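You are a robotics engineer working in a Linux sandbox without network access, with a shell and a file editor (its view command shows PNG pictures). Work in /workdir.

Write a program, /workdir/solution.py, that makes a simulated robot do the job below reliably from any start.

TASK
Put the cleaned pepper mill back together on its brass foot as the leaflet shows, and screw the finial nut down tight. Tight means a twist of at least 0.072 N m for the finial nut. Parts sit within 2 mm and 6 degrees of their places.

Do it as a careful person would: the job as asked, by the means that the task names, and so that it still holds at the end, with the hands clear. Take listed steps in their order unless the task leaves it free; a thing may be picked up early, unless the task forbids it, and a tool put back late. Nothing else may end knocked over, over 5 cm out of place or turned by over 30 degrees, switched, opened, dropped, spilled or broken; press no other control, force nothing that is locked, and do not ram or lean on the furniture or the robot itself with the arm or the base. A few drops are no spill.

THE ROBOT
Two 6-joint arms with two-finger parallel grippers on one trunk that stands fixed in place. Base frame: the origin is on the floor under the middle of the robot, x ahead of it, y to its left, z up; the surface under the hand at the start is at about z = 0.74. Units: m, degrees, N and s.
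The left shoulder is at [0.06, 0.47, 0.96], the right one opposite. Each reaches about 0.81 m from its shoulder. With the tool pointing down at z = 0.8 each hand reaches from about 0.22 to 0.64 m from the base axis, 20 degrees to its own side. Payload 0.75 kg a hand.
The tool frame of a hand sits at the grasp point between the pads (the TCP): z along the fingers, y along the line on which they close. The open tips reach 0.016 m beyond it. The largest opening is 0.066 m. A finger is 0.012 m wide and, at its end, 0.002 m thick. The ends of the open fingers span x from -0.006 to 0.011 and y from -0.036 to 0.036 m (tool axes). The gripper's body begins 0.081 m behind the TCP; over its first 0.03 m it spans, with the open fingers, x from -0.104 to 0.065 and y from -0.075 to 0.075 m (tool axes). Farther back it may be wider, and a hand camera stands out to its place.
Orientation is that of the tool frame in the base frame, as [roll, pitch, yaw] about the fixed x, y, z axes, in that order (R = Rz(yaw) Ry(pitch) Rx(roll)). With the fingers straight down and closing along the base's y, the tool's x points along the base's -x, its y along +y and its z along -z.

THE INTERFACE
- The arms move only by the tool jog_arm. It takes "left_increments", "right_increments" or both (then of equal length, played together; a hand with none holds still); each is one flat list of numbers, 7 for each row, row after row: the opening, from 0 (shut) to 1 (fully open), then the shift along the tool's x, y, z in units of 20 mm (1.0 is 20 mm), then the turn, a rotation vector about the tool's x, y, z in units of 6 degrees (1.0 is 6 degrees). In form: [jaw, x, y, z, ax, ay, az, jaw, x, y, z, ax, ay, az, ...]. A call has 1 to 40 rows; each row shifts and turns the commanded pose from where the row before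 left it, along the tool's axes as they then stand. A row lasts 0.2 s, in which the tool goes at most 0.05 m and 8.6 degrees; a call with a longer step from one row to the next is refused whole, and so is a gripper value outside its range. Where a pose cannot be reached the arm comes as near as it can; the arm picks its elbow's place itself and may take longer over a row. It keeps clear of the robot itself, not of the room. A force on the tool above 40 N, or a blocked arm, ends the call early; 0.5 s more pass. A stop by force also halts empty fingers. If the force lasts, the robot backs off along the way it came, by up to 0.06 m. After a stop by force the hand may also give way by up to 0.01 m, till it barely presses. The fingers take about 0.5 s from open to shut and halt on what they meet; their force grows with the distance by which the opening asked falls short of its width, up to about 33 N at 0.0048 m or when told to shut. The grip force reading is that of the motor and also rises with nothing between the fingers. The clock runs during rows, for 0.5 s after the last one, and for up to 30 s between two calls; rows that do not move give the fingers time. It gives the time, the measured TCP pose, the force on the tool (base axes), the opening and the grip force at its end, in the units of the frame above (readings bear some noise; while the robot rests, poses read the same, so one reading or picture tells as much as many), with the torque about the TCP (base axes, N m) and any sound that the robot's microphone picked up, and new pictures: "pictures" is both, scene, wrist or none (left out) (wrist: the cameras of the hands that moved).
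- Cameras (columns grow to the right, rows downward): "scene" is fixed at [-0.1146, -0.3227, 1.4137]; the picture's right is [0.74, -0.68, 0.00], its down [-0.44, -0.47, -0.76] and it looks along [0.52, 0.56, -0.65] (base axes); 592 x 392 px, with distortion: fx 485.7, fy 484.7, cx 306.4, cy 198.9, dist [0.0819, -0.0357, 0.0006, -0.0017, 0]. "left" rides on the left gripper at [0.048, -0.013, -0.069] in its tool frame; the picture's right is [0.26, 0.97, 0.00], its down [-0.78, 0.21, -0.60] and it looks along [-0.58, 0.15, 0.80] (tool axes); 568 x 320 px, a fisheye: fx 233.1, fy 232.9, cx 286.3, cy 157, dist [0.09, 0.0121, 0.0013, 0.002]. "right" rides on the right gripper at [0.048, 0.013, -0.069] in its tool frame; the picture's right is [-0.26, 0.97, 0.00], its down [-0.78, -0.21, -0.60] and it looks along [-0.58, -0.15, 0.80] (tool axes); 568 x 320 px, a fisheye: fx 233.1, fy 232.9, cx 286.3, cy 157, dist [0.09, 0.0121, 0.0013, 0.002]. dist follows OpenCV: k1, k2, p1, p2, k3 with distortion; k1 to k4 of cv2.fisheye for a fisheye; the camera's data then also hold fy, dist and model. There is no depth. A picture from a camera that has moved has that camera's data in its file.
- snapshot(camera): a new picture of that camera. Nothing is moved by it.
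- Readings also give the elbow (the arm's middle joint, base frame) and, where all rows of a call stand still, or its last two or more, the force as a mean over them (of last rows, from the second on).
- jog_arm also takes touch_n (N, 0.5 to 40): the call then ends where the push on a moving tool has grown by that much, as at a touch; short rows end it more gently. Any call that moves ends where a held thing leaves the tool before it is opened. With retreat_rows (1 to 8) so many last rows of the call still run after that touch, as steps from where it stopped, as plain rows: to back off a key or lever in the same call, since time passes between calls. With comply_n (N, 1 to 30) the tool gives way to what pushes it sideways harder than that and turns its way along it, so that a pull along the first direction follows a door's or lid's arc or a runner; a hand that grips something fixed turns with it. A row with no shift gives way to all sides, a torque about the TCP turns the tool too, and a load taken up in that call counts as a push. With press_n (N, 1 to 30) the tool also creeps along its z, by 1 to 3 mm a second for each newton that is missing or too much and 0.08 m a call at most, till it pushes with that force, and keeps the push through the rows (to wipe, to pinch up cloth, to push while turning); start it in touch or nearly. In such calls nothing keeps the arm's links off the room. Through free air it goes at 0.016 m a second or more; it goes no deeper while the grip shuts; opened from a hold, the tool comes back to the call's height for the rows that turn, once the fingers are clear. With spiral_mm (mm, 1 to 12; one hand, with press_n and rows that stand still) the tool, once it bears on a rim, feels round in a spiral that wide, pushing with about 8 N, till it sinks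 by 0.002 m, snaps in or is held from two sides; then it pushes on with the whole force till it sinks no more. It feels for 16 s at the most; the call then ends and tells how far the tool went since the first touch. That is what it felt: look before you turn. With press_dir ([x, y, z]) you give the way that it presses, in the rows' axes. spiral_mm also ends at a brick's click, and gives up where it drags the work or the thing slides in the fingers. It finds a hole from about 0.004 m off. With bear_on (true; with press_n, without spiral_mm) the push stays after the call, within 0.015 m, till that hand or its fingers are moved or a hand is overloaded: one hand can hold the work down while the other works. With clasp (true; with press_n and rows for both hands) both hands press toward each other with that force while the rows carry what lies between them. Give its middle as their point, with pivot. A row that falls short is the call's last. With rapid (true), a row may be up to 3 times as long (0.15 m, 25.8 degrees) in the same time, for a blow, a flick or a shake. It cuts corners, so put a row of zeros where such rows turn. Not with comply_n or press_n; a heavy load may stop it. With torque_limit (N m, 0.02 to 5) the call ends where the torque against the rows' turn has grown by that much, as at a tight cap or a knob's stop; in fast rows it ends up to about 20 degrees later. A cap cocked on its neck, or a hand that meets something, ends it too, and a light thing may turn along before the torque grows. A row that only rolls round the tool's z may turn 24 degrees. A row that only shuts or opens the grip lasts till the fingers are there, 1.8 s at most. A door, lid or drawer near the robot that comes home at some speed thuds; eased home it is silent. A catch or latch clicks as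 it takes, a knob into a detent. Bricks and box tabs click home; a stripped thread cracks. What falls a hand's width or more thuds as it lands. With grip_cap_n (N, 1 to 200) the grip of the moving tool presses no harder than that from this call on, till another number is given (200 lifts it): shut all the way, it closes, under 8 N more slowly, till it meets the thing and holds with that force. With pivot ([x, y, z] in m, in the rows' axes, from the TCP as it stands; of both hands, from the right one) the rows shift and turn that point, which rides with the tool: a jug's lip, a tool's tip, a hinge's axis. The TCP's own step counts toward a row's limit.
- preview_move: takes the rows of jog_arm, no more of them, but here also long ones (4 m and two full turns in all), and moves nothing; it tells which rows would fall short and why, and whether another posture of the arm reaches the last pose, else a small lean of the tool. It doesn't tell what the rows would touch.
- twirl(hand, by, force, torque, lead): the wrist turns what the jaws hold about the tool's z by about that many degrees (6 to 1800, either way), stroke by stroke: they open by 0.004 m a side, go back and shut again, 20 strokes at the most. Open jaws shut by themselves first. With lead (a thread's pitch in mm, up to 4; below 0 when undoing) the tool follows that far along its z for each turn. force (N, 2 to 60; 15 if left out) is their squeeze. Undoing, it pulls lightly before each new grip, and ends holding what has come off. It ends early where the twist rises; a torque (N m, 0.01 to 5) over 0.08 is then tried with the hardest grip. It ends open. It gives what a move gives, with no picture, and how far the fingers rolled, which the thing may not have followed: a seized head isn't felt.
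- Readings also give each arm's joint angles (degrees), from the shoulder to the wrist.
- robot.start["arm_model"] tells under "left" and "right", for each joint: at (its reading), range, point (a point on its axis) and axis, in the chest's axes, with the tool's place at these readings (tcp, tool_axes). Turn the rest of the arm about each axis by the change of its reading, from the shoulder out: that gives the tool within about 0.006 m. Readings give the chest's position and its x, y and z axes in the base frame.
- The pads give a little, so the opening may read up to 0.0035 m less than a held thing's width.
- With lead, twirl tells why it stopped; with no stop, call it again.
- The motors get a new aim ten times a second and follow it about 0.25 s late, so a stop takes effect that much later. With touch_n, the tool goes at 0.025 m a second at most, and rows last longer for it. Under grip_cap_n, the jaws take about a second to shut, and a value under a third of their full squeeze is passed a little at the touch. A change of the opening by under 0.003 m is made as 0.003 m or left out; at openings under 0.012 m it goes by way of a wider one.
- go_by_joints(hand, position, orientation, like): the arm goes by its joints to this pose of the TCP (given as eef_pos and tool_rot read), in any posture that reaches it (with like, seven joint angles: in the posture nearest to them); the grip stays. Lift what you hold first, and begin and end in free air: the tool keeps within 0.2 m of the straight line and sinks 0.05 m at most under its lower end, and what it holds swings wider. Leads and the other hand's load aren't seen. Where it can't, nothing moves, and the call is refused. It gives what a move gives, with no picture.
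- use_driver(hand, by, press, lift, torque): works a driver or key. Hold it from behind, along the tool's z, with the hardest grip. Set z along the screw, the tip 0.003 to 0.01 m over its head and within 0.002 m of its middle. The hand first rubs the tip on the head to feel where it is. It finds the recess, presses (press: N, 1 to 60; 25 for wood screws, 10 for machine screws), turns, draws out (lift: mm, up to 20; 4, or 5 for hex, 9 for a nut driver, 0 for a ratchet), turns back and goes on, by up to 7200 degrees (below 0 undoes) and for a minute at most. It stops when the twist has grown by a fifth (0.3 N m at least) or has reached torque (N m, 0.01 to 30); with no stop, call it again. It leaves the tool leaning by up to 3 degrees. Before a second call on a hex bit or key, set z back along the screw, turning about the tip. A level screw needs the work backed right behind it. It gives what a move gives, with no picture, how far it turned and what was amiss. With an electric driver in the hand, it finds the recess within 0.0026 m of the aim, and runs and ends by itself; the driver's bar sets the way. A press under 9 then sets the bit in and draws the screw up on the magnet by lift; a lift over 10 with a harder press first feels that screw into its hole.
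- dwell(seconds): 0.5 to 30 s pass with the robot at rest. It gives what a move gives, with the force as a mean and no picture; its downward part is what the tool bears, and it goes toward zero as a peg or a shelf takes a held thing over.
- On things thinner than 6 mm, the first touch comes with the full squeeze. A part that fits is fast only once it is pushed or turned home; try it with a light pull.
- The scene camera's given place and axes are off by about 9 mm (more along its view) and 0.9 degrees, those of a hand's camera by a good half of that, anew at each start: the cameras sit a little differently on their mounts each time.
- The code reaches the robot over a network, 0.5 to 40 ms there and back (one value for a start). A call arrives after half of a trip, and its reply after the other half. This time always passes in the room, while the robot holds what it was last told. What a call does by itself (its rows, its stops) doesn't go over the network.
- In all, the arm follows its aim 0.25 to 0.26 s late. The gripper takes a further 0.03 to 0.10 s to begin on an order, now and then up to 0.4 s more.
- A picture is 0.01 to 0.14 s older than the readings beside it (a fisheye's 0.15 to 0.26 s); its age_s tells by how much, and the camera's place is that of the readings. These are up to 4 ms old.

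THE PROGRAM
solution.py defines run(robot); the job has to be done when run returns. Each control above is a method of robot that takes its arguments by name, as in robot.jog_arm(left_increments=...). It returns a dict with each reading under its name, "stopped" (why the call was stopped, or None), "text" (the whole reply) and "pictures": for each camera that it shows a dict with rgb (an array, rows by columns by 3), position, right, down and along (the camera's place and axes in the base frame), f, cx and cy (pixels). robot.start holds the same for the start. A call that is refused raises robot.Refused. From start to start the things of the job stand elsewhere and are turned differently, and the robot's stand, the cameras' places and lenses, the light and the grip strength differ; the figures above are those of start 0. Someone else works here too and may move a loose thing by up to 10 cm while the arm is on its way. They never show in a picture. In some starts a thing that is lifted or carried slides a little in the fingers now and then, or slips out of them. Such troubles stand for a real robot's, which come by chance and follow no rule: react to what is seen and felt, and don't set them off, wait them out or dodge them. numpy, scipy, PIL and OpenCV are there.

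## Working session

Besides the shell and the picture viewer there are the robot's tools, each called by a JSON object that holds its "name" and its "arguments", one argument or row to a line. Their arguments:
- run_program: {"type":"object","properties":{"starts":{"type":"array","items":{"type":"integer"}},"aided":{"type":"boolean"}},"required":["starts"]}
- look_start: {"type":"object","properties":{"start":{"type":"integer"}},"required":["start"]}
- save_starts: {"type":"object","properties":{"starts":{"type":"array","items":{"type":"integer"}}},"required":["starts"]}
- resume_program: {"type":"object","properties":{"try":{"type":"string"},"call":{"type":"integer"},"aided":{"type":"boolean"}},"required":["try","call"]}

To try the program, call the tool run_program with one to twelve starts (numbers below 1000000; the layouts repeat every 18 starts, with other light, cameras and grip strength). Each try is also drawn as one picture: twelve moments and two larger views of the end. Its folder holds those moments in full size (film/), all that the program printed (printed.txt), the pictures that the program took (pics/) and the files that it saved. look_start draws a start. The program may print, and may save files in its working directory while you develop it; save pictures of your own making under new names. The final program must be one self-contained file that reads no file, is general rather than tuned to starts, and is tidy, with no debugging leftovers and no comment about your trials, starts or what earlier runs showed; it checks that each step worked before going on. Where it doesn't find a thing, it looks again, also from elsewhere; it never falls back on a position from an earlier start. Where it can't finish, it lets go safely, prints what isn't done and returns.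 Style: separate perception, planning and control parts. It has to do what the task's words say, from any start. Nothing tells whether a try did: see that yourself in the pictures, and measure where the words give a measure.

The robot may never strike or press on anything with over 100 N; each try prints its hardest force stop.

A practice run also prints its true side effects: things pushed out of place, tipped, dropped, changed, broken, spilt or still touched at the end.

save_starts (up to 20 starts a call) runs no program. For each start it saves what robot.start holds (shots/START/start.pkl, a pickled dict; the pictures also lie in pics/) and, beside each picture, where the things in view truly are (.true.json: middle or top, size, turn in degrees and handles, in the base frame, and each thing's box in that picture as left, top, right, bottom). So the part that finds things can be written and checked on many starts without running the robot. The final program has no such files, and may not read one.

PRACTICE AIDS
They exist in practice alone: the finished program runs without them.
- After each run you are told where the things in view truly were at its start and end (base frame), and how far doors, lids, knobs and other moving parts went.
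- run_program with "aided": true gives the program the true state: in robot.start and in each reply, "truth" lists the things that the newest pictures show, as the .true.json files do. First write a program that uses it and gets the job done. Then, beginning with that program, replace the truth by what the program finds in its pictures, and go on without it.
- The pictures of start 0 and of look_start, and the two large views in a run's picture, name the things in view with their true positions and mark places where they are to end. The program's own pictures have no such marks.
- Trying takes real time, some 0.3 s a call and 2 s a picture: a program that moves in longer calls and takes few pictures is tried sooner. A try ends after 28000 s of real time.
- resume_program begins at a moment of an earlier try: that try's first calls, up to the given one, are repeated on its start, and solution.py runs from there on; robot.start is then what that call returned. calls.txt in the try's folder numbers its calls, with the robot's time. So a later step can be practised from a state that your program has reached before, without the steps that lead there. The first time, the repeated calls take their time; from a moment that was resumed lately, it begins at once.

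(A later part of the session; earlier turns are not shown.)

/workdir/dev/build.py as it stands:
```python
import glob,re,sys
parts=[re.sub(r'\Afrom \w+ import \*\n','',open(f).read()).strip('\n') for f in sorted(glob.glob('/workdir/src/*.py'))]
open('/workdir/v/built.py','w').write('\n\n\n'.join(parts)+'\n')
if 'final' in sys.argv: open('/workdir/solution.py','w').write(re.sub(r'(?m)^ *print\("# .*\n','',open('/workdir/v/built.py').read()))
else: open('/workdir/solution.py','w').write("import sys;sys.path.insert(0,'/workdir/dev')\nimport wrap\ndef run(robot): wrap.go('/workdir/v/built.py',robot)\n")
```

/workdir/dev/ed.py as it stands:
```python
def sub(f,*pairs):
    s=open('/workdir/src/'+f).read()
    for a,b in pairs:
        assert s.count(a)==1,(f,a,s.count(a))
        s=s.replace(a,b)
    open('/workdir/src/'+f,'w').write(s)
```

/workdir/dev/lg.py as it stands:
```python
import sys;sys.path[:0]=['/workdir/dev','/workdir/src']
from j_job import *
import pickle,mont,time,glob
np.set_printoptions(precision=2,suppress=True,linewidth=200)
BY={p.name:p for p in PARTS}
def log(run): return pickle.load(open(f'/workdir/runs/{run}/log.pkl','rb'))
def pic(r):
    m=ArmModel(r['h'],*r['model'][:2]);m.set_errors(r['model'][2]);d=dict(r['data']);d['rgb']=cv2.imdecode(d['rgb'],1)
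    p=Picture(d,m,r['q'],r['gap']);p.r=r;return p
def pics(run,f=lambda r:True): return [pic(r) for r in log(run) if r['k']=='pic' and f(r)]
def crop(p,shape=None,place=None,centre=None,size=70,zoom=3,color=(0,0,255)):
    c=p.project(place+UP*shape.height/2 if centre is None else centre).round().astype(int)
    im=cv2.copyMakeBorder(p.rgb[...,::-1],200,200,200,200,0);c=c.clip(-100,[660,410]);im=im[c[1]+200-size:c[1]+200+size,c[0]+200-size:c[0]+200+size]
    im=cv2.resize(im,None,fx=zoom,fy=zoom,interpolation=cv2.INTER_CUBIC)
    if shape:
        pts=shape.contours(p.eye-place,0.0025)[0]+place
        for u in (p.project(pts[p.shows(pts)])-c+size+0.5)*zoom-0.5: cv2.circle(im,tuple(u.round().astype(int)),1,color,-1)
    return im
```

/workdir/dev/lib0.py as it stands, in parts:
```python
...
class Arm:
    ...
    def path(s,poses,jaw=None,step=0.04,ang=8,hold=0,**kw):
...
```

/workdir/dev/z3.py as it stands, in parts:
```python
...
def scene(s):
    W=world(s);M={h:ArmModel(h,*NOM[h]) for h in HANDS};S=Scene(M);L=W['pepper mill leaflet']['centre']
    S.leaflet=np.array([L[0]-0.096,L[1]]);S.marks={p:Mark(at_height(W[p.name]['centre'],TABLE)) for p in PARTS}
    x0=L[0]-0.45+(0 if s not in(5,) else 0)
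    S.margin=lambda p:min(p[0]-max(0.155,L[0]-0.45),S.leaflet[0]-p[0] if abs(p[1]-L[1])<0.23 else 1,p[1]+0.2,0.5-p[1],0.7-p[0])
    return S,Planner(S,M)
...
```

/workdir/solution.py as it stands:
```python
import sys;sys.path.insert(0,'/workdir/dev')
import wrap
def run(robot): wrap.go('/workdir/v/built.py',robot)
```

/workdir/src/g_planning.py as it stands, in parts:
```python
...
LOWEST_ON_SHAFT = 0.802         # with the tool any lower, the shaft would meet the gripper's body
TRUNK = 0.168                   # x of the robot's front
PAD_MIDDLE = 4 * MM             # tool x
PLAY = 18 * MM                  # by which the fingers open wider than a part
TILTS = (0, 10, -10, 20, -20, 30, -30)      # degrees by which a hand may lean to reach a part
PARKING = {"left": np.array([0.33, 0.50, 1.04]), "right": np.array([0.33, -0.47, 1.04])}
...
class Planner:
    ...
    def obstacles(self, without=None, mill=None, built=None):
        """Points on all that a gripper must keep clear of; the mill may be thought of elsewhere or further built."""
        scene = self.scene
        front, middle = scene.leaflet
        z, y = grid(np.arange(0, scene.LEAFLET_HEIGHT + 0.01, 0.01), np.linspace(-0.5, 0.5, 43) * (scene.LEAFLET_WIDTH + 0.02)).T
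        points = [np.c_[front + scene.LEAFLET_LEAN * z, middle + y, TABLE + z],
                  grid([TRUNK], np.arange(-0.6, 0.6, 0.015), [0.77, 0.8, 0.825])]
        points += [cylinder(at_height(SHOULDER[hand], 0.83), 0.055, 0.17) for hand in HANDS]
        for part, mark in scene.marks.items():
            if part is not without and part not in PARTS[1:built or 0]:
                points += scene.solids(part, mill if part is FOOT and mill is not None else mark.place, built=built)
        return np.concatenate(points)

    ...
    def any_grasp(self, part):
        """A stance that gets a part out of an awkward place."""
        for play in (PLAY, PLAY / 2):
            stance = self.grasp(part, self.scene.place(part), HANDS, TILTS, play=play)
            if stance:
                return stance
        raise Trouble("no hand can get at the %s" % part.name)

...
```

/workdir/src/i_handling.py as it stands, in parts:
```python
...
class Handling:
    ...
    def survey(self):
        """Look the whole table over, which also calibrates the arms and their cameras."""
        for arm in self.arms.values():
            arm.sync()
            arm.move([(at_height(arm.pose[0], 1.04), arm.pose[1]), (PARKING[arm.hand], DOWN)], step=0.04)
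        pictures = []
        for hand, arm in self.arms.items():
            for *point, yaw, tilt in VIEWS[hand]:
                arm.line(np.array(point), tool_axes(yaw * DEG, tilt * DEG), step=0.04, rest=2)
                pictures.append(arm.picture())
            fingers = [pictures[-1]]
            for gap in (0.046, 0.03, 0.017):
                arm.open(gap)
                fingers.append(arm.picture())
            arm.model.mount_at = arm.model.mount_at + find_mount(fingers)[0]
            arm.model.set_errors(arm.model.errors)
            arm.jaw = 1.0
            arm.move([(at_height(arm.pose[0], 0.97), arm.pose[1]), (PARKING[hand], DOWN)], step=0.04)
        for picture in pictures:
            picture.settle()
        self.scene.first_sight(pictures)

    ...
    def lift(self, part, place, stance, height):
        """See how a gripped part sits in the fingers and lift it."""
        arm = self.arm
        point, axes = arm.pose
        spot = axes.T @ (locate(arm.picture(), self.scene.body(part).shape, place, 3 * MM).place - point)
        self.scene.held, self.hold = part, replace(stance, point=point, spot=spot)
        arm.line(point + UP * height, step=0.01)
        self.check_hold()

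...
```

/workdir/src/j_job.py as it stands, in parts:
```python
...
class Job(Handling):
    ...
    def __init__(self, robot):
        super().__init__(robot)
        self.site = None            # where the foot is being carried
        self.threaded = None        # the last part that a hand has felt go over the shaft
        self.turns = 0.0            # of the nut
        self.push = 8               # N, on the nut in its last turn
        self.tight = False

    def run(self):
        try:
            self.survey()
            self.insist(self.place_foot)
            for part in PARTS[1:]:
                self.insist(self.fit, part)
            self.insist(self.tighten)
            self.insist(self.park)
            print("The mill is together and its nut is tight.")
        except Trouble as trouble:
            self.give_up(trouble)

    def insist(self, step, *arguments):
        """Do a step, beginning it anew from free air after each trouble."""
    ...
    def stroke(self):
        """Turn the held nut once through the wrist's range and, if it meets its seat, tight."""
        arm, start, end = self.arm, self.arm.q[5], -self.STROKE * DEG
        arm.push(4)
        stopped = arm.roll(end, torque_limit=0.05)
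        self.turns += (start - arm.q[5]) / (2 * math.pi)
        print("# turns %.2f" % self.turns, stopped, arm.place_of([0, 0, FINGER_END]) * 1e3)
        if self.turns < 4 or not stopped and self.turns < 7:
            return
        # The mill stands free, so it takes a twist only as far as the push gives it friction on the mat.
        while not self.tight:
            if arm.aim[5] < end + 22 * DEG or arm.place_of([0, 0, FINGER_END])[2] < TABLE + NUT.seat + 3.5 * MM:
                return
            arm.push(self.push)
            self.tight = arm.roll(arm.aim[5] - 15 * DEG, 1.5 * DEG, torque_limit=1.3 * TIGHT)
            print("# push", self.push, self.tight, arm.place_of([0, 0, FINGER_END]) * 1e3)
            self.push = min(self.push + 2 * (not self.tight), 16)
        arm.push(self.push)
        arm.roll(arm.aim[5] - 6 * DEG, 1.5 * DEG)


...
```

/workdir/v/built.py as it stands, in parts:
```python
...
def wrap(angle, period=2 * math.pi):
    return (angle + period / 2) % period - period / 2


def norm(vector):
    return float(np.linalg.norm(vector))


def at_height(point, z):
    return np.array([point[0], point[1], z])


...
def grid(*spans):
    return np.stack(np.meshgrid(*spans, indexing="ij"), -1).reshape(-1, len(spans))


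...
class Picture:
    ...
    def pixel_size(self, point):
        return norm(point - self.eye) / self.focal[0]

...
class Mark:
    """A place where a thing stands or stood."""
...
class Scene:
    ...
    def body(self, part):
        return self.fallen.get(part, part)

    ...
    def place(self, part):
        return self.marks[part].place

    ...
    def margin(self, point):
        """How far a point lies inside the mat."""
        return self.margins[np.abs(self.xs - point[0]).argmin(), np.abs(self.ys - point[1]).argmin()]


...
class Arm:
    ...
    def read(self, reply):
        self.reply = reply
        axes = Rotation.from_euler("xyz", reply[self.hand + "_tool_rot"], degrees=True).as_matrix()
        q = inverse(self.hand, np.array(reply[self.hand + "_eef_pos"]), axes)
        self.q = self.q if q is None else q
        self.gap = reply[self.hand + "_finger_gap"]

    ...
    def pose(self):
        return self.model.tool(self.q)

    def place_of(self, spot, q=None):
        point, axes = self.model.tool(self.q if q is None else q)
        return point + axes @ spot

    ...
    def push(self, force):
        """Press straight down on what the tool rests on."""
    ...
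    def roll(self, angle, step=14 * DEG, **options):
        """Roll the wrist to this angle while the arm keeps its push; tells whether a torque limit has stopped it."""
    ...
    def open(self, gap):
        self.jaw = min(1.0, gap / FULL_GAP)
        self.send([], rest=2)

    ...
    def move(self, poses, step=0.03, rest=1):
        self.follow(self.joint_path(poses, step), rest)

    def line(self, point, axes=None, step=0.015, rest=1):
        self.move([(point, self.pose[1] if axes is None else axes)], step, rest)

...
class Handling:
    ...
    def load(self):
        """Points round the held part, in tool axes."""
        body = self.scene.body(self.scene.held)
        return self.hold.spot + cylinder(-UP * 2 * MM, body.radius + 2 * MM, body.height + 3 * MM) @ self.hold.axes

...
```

View /workdir/runs/032_start34/film.png

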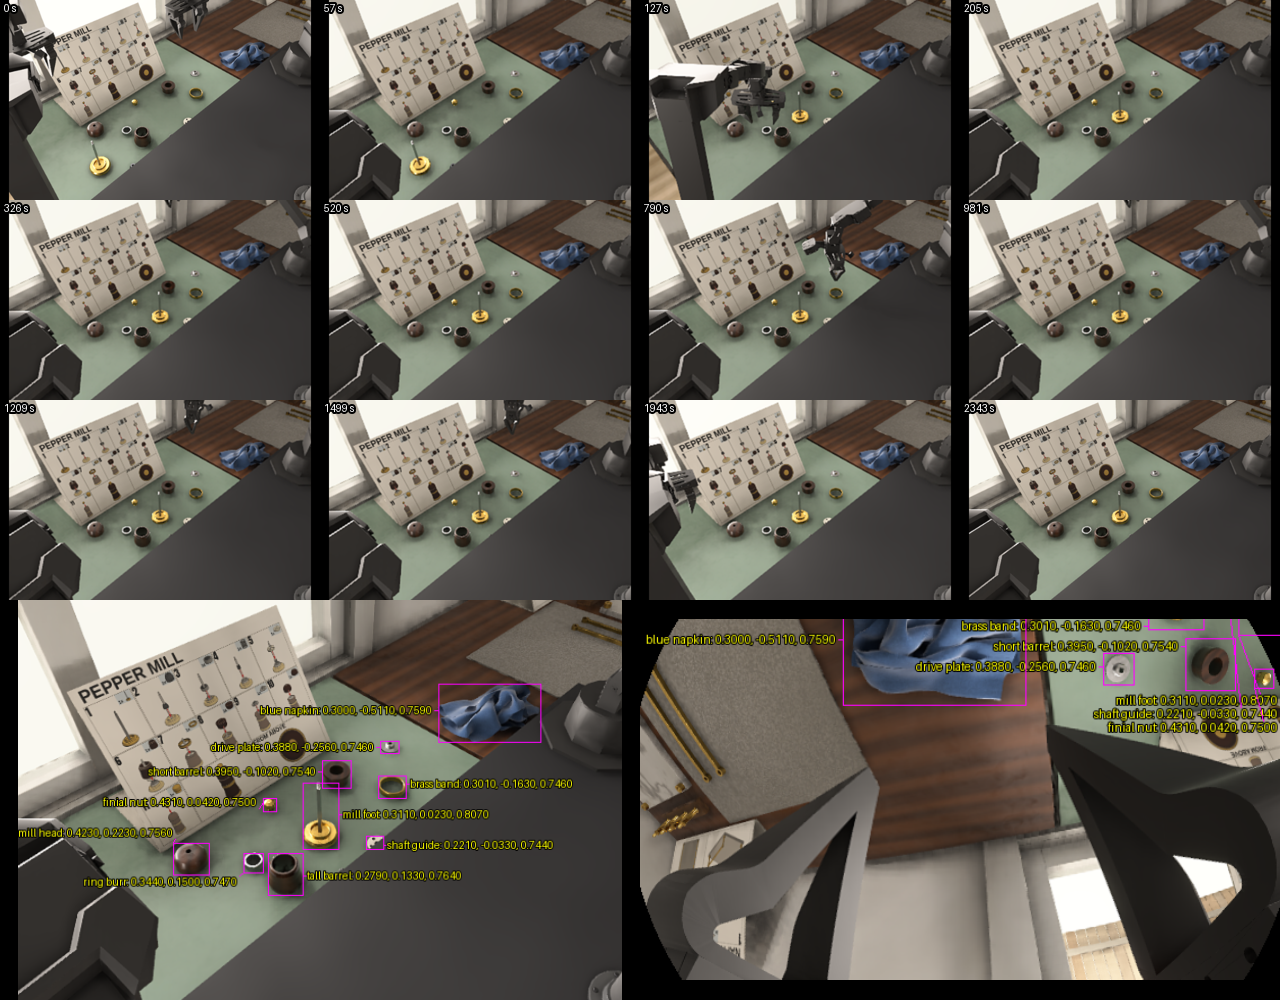

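View /workdir/pics/f8.png

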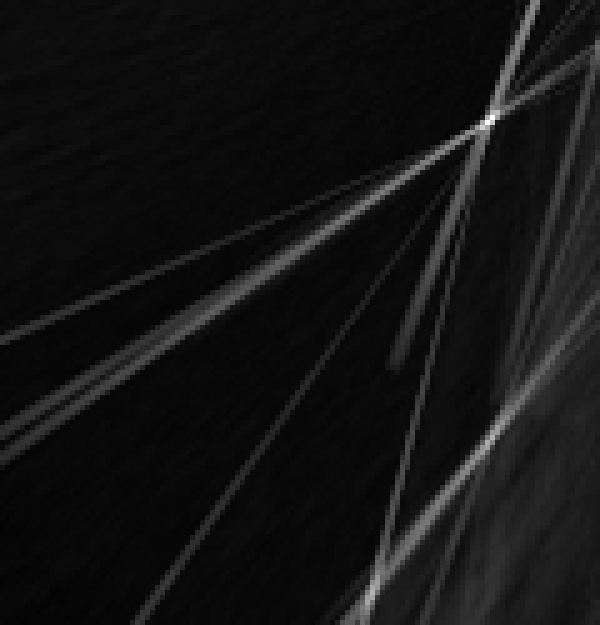

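```bash
cd /workdir; grep -l "TRUNK\|trunk\|0.168" dev/*.py bak/*/*.py | head -20; grep -n "TRUNK" bak/src_020/*.py | head; cat > dev/f9.py <<'EOF'
from lg import *
P=pics('032_start34',lambda r:55<r['t']<330)
P=[p for p in P if 'cone burr' in p.r['truth'] and p.pixel_size(np.array([.168,.256,.75]))<0.0011]
ims=[]
for p in P[:12]:
    c=np.array([.168,.256,.74]);ims.append(crop(p,BY['cone burr'].shape,c,size=35,zoom=4));print(p.eye*1e3)
while len(ims)%4: ims.append(ims[0]*0)
cv2.imwrite('/workdir/pics/f9.png',np.vstack([np.hstack(ims[i:i+4]) for i in range(0,len(ims),4)]))
EOF
python dev/f9.py
```

```text
dev/ex.py
bak/src_020/g_planning.py
bak/src_021/g_planning.py
bak/src_023/g_planning.py
bak/src_025/g_planning.py
bak/src_029/g_planning.py
bak/src_032/g_planning.py
[266.27 302.04 961.95]
[266.55 301.86 925.08]
[264.95 302.46 909.1 ]
[248.94 232.51 866.68]
[280.63 283.68 906.98]
[194.61 203.47 905.93]
[284.85 284.57 908.12]
[289.52 192.52 907.29]
[229.46 304.71 908.35]
[278.02 372.09 907.44]
```

View /workdir/pics/f9.png

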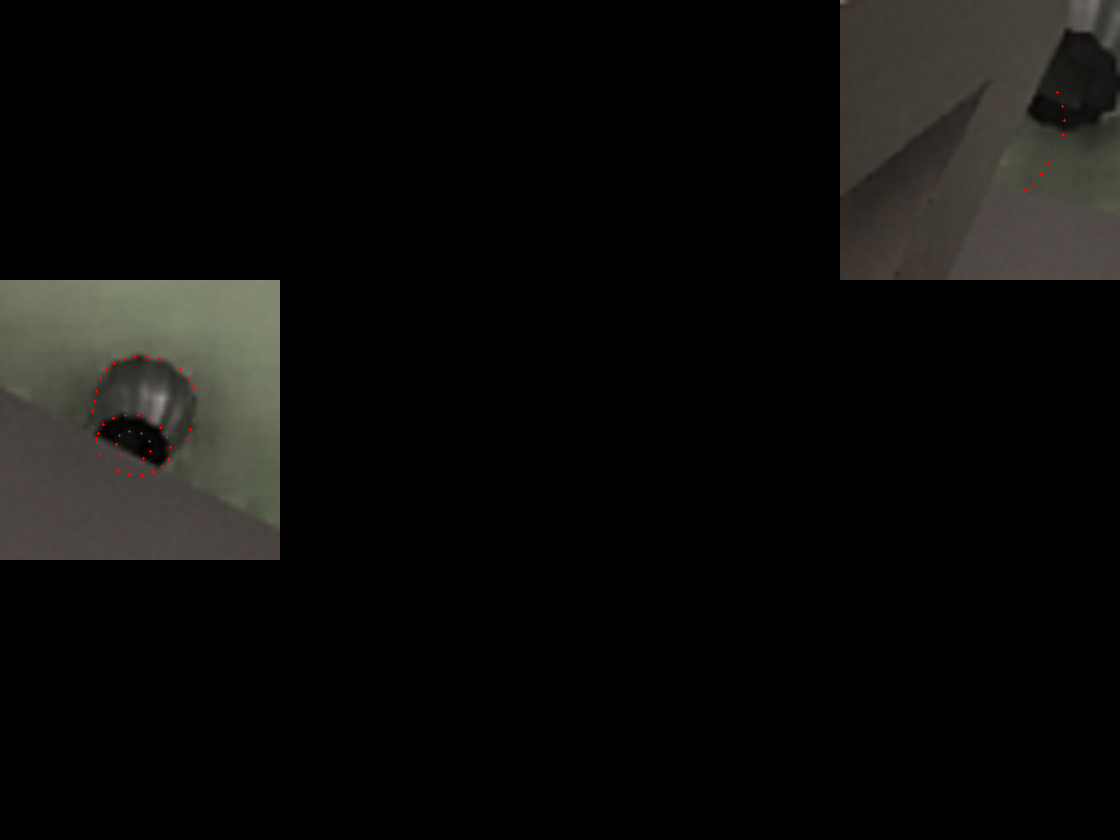

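```bash
cd /workdir; cat > dev/g1.py <<'EOF'
import sys,glob,types,pickle;sys.path.insert(0,'/workdir/dev')
import numpy as np,wrap
def state(f):
    import os
    m=types.ModuleType('prog');sys.modules['prog']=m;G=m.__dict__
    exec(compile(open(os.path.dirname(f)+'/prog.py').read(),'prog.py','exec'),G)
    return G,wrap.load(G,None,f)
if __name__=='__main__':
  seen=set();tot=[]
  for f in sorted(glob.glob('/workdir/runs/0[23]*/state_place_foot1_4*.pkl'))[::-1]:
    s=int(f.split('start')[1].split('/')[0])%18
    if s in seen: continue
    try: G,job=state(f)
    except Exception as e: print(f,e);continue
    seen.add(s);S=job.scene;on=np.argwhere(S.margins>0.006)
    a=np.random.default_rng(0);off=slab=n=0
    for p,m in S.marks.items():
        for _ in range(100):
            t=a.uniform(0,6.283);q=m.place+a.uniform(.06,.1)*np.array([np.cos(t),np.sin(t),0])
            if any(np.linalg.norm(q-k.place)<p.radius+o.radius+.005 for o,k in S.marks.items() if o is not p): continue
            if abs(q[1]-S.leaflet[1])<.21+p.radius and q[0]>S.leaflet[0]-p.radius: continue
            n+=1
            if q[0]<0.187: slab+=1
            elif S.margin(q)<=0.006: off+=1
    print(s,'mat x %.3f..%.3f y %.3f..%.3f'%(S.xs[on[:,0].min()],S.xs[on[:,0].max()],S.ys[on[:,1].min()],S.ys[on[:,1].max()]),'leaflet',(S.leaflet*1e3).round(),'off %.1f%% slab %.1f%%'%(100*off/n,100*slab/n))
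EOF
python dev/g1.py; cat > dev/g2.py <<'EOF'
from lg import *
for d in sorted(glob.glob('/workdir/runs/0[23]*')):
    run=d.split('/')[-1]
    try: L=log(run)
    except Exception as e: continue
    last={};touched=set()
    for r in L:
        if r.get('k')=='move' and r.get('held'): touched.add(r['held'])
        if r.get('k')=='pic':
            for k,t in r['truth'].items():
                c=np.array(t['centre'])
                if k in BY and k in last and k not in touched and norm((c-last[k])[:2])>0.03: print(run,k,'t%.0f'%r['t'],(last[k]*1e3).round(),(c*1e3).round(),'%.0f'%(norm(c-last[k])*1e3))
                last[k]=c
EOF
python dev/g2.py
```

```text
17 mat x 0.235..0.695 y -0.245..0.525 leaflet [575. 150.] off 7.8% slab 2.2%
16 mat x 0.170..0.660 y -0.350..0.430 leaflet [480.  40.] off 0.0% slab 13.5%
15 mat x 0.190..0.695 y -0.300..0.475 leaflet [535. 100.] off 0.0% slab 0.1%
13 mat x 0.185..0.695 y -0.300..0.475 leaflet [510.  80.] off 1.9% slab 6.6%
12 mat x 0.200..0.695 y -0.245..0.525 leaflet [515. 200.] off 2.4% slab 1.5%
11 mat x 0.170..0.655 y -0.245..0.530 leaflet [465. 145.] off 0.0% slab 14.0%
10 mat x 0.240..0.695 y -0.245..0.530 leaflet [590. 140.] off 4.6% slab 0.0%
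6 mat x 0.190..0.695 y -0.300..0.475 leaflet [530.  90.] off 1.0% slab 2.9%
8 mat x 0.195..0.695 y -0.295..0.480 leaflet [530.  90.] off 0.8% slab 2.4%
7 mat x 0.240..0.695 y -0.245..0.525 leaflet [580. 135.] off 7.2% slab 0.0%
5 mat x 0.285..0.695 y -0.195..0.575 leaflet [630. 235.] off 5.2% slab 0.0%
1 mat x 0.180..0.695 y -0.295..0.480 leaflet [510.  95.] off 0.0% slab 12.0%
4 mat x 0.235..0.695 y -0.255..0.525 leaflet [590. 130.] off 12.9% slab 0.1%
3 mat x 0.245..0.695 y -0.260..0.520 leaflet [590. 145.] off 3.1% slab 0.0%
2 mat x 0.235..0.695 y -0.250..0.525 leaflet [575.  85.] off 0.9% slab 0.0%
0 mat x 0.240..0.695 y -0.245..0.525 leaflet [580. 220.] off 9.5% slab 0.0%
020_start11 mill head t458 [339. 285. 756.] [280. 263. 756.] 63
021_start1 tall barrel t304 [318. 160. 764.] [387. 175. 764.] 71
023_start7 finial nut t328 [523. 220. 750.] [516. 156. 750.] 64
024_start8 ring burr t140 [418. 163. 747.] [392. 104. 747.] 64
028_start10 mill head t473 [434. 383. 756.] [398. 335. 756.] 60
028_start10 mill head t482 [398. 335. 756.] [380. 310. 756.] 31
028_start12 tall barrel t64 [372. 453. 764.] [430. 419. 764.] 67
028_start6 tall barrel t88 [295. 320. 764.] [272. 372. 764.] 57
031_start13 mill head t66 [349. 406. 756.] [402. 363. 756.] 68
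032_start30 short barrel t416 [ 475. -107.  754.] [445. -40. 755.] 73
032_start34 cone burr t97 [219. 223. 749.] [168. 256. 749.] 61
```

```bash
cd /workdir; cat > dev/g3.py <<'EOF'
from lg import *
ims=[]
for run in ['032_start28','032_start29','032_start30','032_start31','032_start33','032_start35','031_start0','031_start3','029_start6','024_start5','024_start7','024_start8']:
    P=pics(run,lambda r:r['t']<57)
    ims.append(cv2.resize(P[6].rgb[...,::-1],None,fx=0.7,fy=0.7,interpolation=cv2.INTER_AREA))
cv2.imwrite('/workdir/pics/g3.png',np.vstack([np.hstack(ims[i:i+3]) for i in range(0,len(ims),3)]))
EOF
python dev/g3.py
```

```text
(no output)
```

View /workdir/pics/g3.png

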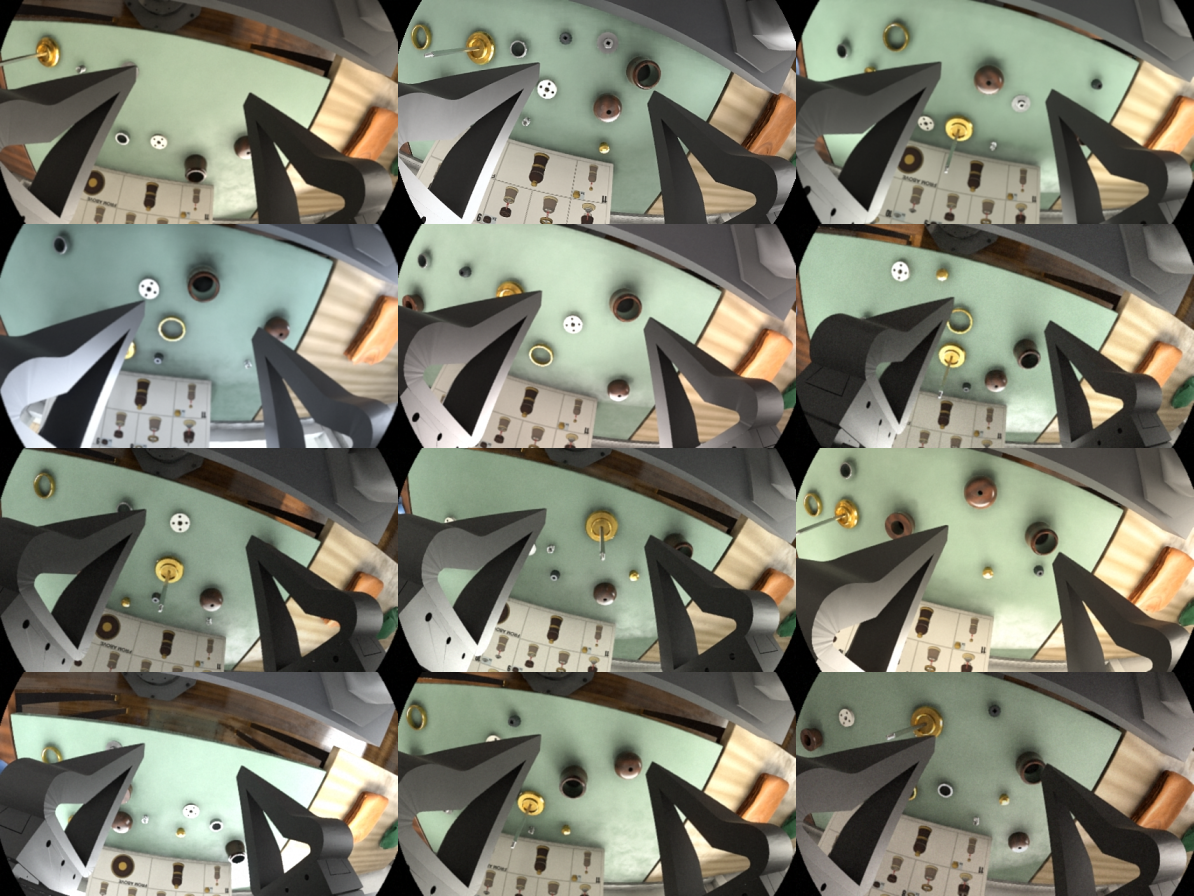

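```bash
cd /workdir/dev; python - <<'EOF'
from ed import sub
sub('g_planning.py',
('''TRUNK = 0.168                   # x of the robot's front''','''TRUNK = 0.178                   # x of the robot's front, which overhangs the table'''),
('grid([TRUNK], np.arange(-0.6, 0.6, 0.015), [0.77, 0.8, 0.825])','grid([TRUNK], np.arange(-0.5, 0.6, 0.012), [0.772, 0.804, 0.836])'),
('TILTS = (0, 10, -10, 20, -20, 30, -30)      #','TILTS = (0, 10, -10, 20, -20, 30, -30, 40)      #'))
sub('i_handling.py',
('''            arm.move([(at_height(arm.pose[0], 1.04), arm.pose[1]), (PARKING[arm.hand], DOWN)], step=0.04)
''','''            arm.line(PARKING[arm.hand], DOWN, step=0.04)
'''),
('''        arm.line(point + UP * height, step=0.01)
''','''        out = np.array([max(0, TRUNK + 6 * MM + self.scene.body(part).radius - place[0]), 0, 0])
        arm.move([(point + out + UP * 5 * MM, axes), (point + out + UP * height, axes)], step=0.01)
'''))
sub('j_job.py',
('            self.survey()\n','            self.insist(self.survey)\n'),
('''        self.push = 8 ''','''        self.snug = False           # the nut has met its seat
        self.push = 8 '''),
('                self.turns = 0.0\n','                self.turns, self.snug = 0.0, False\n'),
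('''        arm.push(4)
        stopped = arm.roll(end, torque_limit=0.05)
        self.turns += (start - arm.q[5]) / (2 * math.pi)
        print("# turns %.2f" % self.turns, stopped, arm.place_of([0, 0, FINGER_END]) * 1e3)
        if self.turns < 4 or not stopped and self.turns < 7:
            return
''','''        if not self.snug:
            arm.push(4)
            stopped = arm.roll(end, torque_limit=0.05)
            self.turns += (start - arm.q[5]) / (2 * math.pi)
            self.snug = self.turns > (5.5 if stopped else 7)
            print("# turns %.2f" % self.turns, stopped, arm.place_of([0, 0, FINGER_END]) * 1e3)
        if not self.snug:
            return
'''))
EOF
cat > g4.py <<'EOF'
from z3 import *
for name in ['cone burr','shaft guide','mill head','finial nut']:
  out=[]
  for x in (0.18,0.185,0.19,0.195,0.2,0.21):
    for y in (0.03,0.25):
        S,P=scene(16);part=[p for p in PARTS if p.name==name][0];S.marks={part:Mark(np.array([x,y,TABLE]))}
        try: out.append('%d,%d:%s'%(x*1e3,y*1e3,d(P.any_grasp(part))))
        except Trouble: out.append('%d -'%(x*1e3))
  print(name,*out)
EOF
python g4.py; python z3.py 1 11 13 16 6 8 | cut -c1-330; grep -h "turns" ../runs/03[2]*/trace.txt | grep True | awk '{print $4}' | tr '\n' ' '
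```

```text
cone burr 180 - 180 - 185 - 185 - 190,30:r-180/30 r2 190 - 195,30:l-178/30 r5 195,250:l-178/30 r5 200,30:r179/30 r8 200,250:l-178/30 r7 210,30:l-176/20 r12 210,250:l-176/20 r11
shaft guide 180 - 180 - 185 - 185 - 190,30:l-179/40 r2 190,250:l-179/40 r3 195,30:r180/40 r7 195,250:l-178/40 r6 200,30:r179/30 r8 200,250:l-178/30 r7 210,30:l-176/20 r12 210,250:l-176/20 r11
mill head 180 - 180 - 185 - 185,250:l180/40 r2 190,30:r-180/30 r2 190,250:l-179/30 r2 195,30:r180/30 r5 195,250:l-178/30 r4 200,30:r179/30 r8 200,250:l-178/30 r7 210,30:l-176/20 r11 210,250:l-176/20 r11
finial nut 180 - 180 - 185 - 185 - 190,30:l-179/40 r2 190,250:l-179/40 r3 195,30:r180/30 r5 195,250:l-178/30 r5 200,30:l-177/30 r8 200,250:l-178/30 r8 210,30:l-176/20 r11 210,250:l-176/20 r11
1 1s foot l-43/0 r28 [0.45 0.1 ]->[ 0.24 -0.03] lr l175/0 r10 l-177/0 r16 r77/0 r17 l-76/0 r18 l-50/0 r22 r50/0 r21 r54/0 r24 l-41/0 r24 l-35/0 r46 l-16/0 r34
11 1s lr l-179/0 r17 l-45/0 r16 l-88/0 r15 l-48/0 r38 l-173/0 r24 r54/0 r34 r50/0 r21 l-174/0 r7 l-34/0 r28 l52/0 r8
13 1s foot l-46/0 r36 [0.44 0.08]->[0.24 0.06] lr l-127/0 r17 r173/0 r13 l1/0 r41 l-98/0 r20 l-47/0 r29 l-41/0 r45 r88/0 r21 r93/0 r7 l-12/0 r50 l-54/0 r35
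16 1s foot l-37/0 r50 [0.3  0.29]->[0.31 0.02] lr l-177/0 r7 l12/0 r16 r178/0 r6 l-177/0 r8 l-42/0 r28 r52/0 r38 r48/0 r21 r33/0 r25 l-169/0 r15 l-139/0 r8
6 1s foot r53/0 r50 [ 0.35 -0.08]->[0.24 0.02] lr l-6/0 r19 r3/0 r16 [spring l-49/10 r16 -> ('l-122/10 r19', array([0.39, 0.12]))] [shaft guide r-89/-30 r14 -> ('r70/-30 r20', array([ 0.43, -0.15]))] l-33/0 r38 r44/0 r50 l-26/0 r23 l-61/0 r27 l-161/0 r16 l-33/0 r36
8 1s foot l-58/0 r46 [0.29 0.1 ]->[0.24 0.  ] lr l-175/0 r17 l-41/0 r29 l-178/0 r12 r56/0 r29 l-31/0 r50 l-76/0 r22 r40/0 r50 r78/0 r21 l-87/0 r19 l-28/0 r32
6.08 6.08 6.09 6.27 6.74 6.97 7.11 8.01 8.35 8.47 6.20 6.30 6.07 6.24 
```

```bash
cd /workdir && ls . src dev bak && wc -l src/* && python dev/build.py && wc -l solution.py v/built.py
```

```text
.:
bak
dev
pics
runs
shots
solution.py
src
start0
v

bak:
solution_025.py
src_020
src_021
src_023
src_025
src_029
src_032

dev:
__pycache__
a1.py
a2.py
a3.py
a4.py
a5.py
a6.py
a7.py
a8.py
a9.py
b1.py
b2.py
build.py
c1.py
c2.py
c3.py
c4.py
c5.py
c6.py
c7.py
c8.py
c9.py
cam.py
d1.py
d2.py
d3.py
d4.py
d5.py
d6.py
d7.py
d8.py
d9.py
dry.py
e1.py
e2.py
e3.py
e4.py
e5.py
e_arm.py
ed.py
ex.py
ex2.py
exp.py
f1.py
f2.py
f3.py
f4.py
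f5.py
f6.py
f7.py
f8.py
f9.py
g1.py
g2.py
g3.py
g4.py
lg.py
lib0.py
lib1.py
mont.py
plot.py
r1.py
r2.py
r3.py
r4.py
r5.py
res.py
shapes0.py
survey0.py
sv.py
t1.py
t2.py
t3.py
t4.py
t5.py
t6.py
t7.py
t8.py
t9.py
u1.py
u2.py
u3.py
u4.py
u5.py
u6.py
u7.py
u8.py
u9.py
w1.py
w2.py
w3.py
w4.py
w5.py
w6.py
w7.py
w8.py
w9.py
wrap.py
x1.py
x2.py
y1.py
y2.py
y3.py
y4.py
y5.py
y6.py
y7.py
y8.py
y9.py
z1.py
z2.py
z3.py

src:
__pycache__
a_geometry.py
b_parts.py
c_pictures.py
d_measure.py
e_calibration.py
f_scene.py
g_planning.py
h_arm.py
i_handling.py
j_job.py
      0 src/__pycache__
    155 src/a_geometry.py
    155 src/b_parts.py
    191 src/c_pictures.py
    156 src/d_measure.py
     80 src/e_calibration.py
    158 src/f_scene.py
    323 src/g_planning.py
    187 src/h_arm.py
    243 src/i_handling.py
    243 src/j_job.py
   1891 totalwc: src/__pycache__: Is a directory
```

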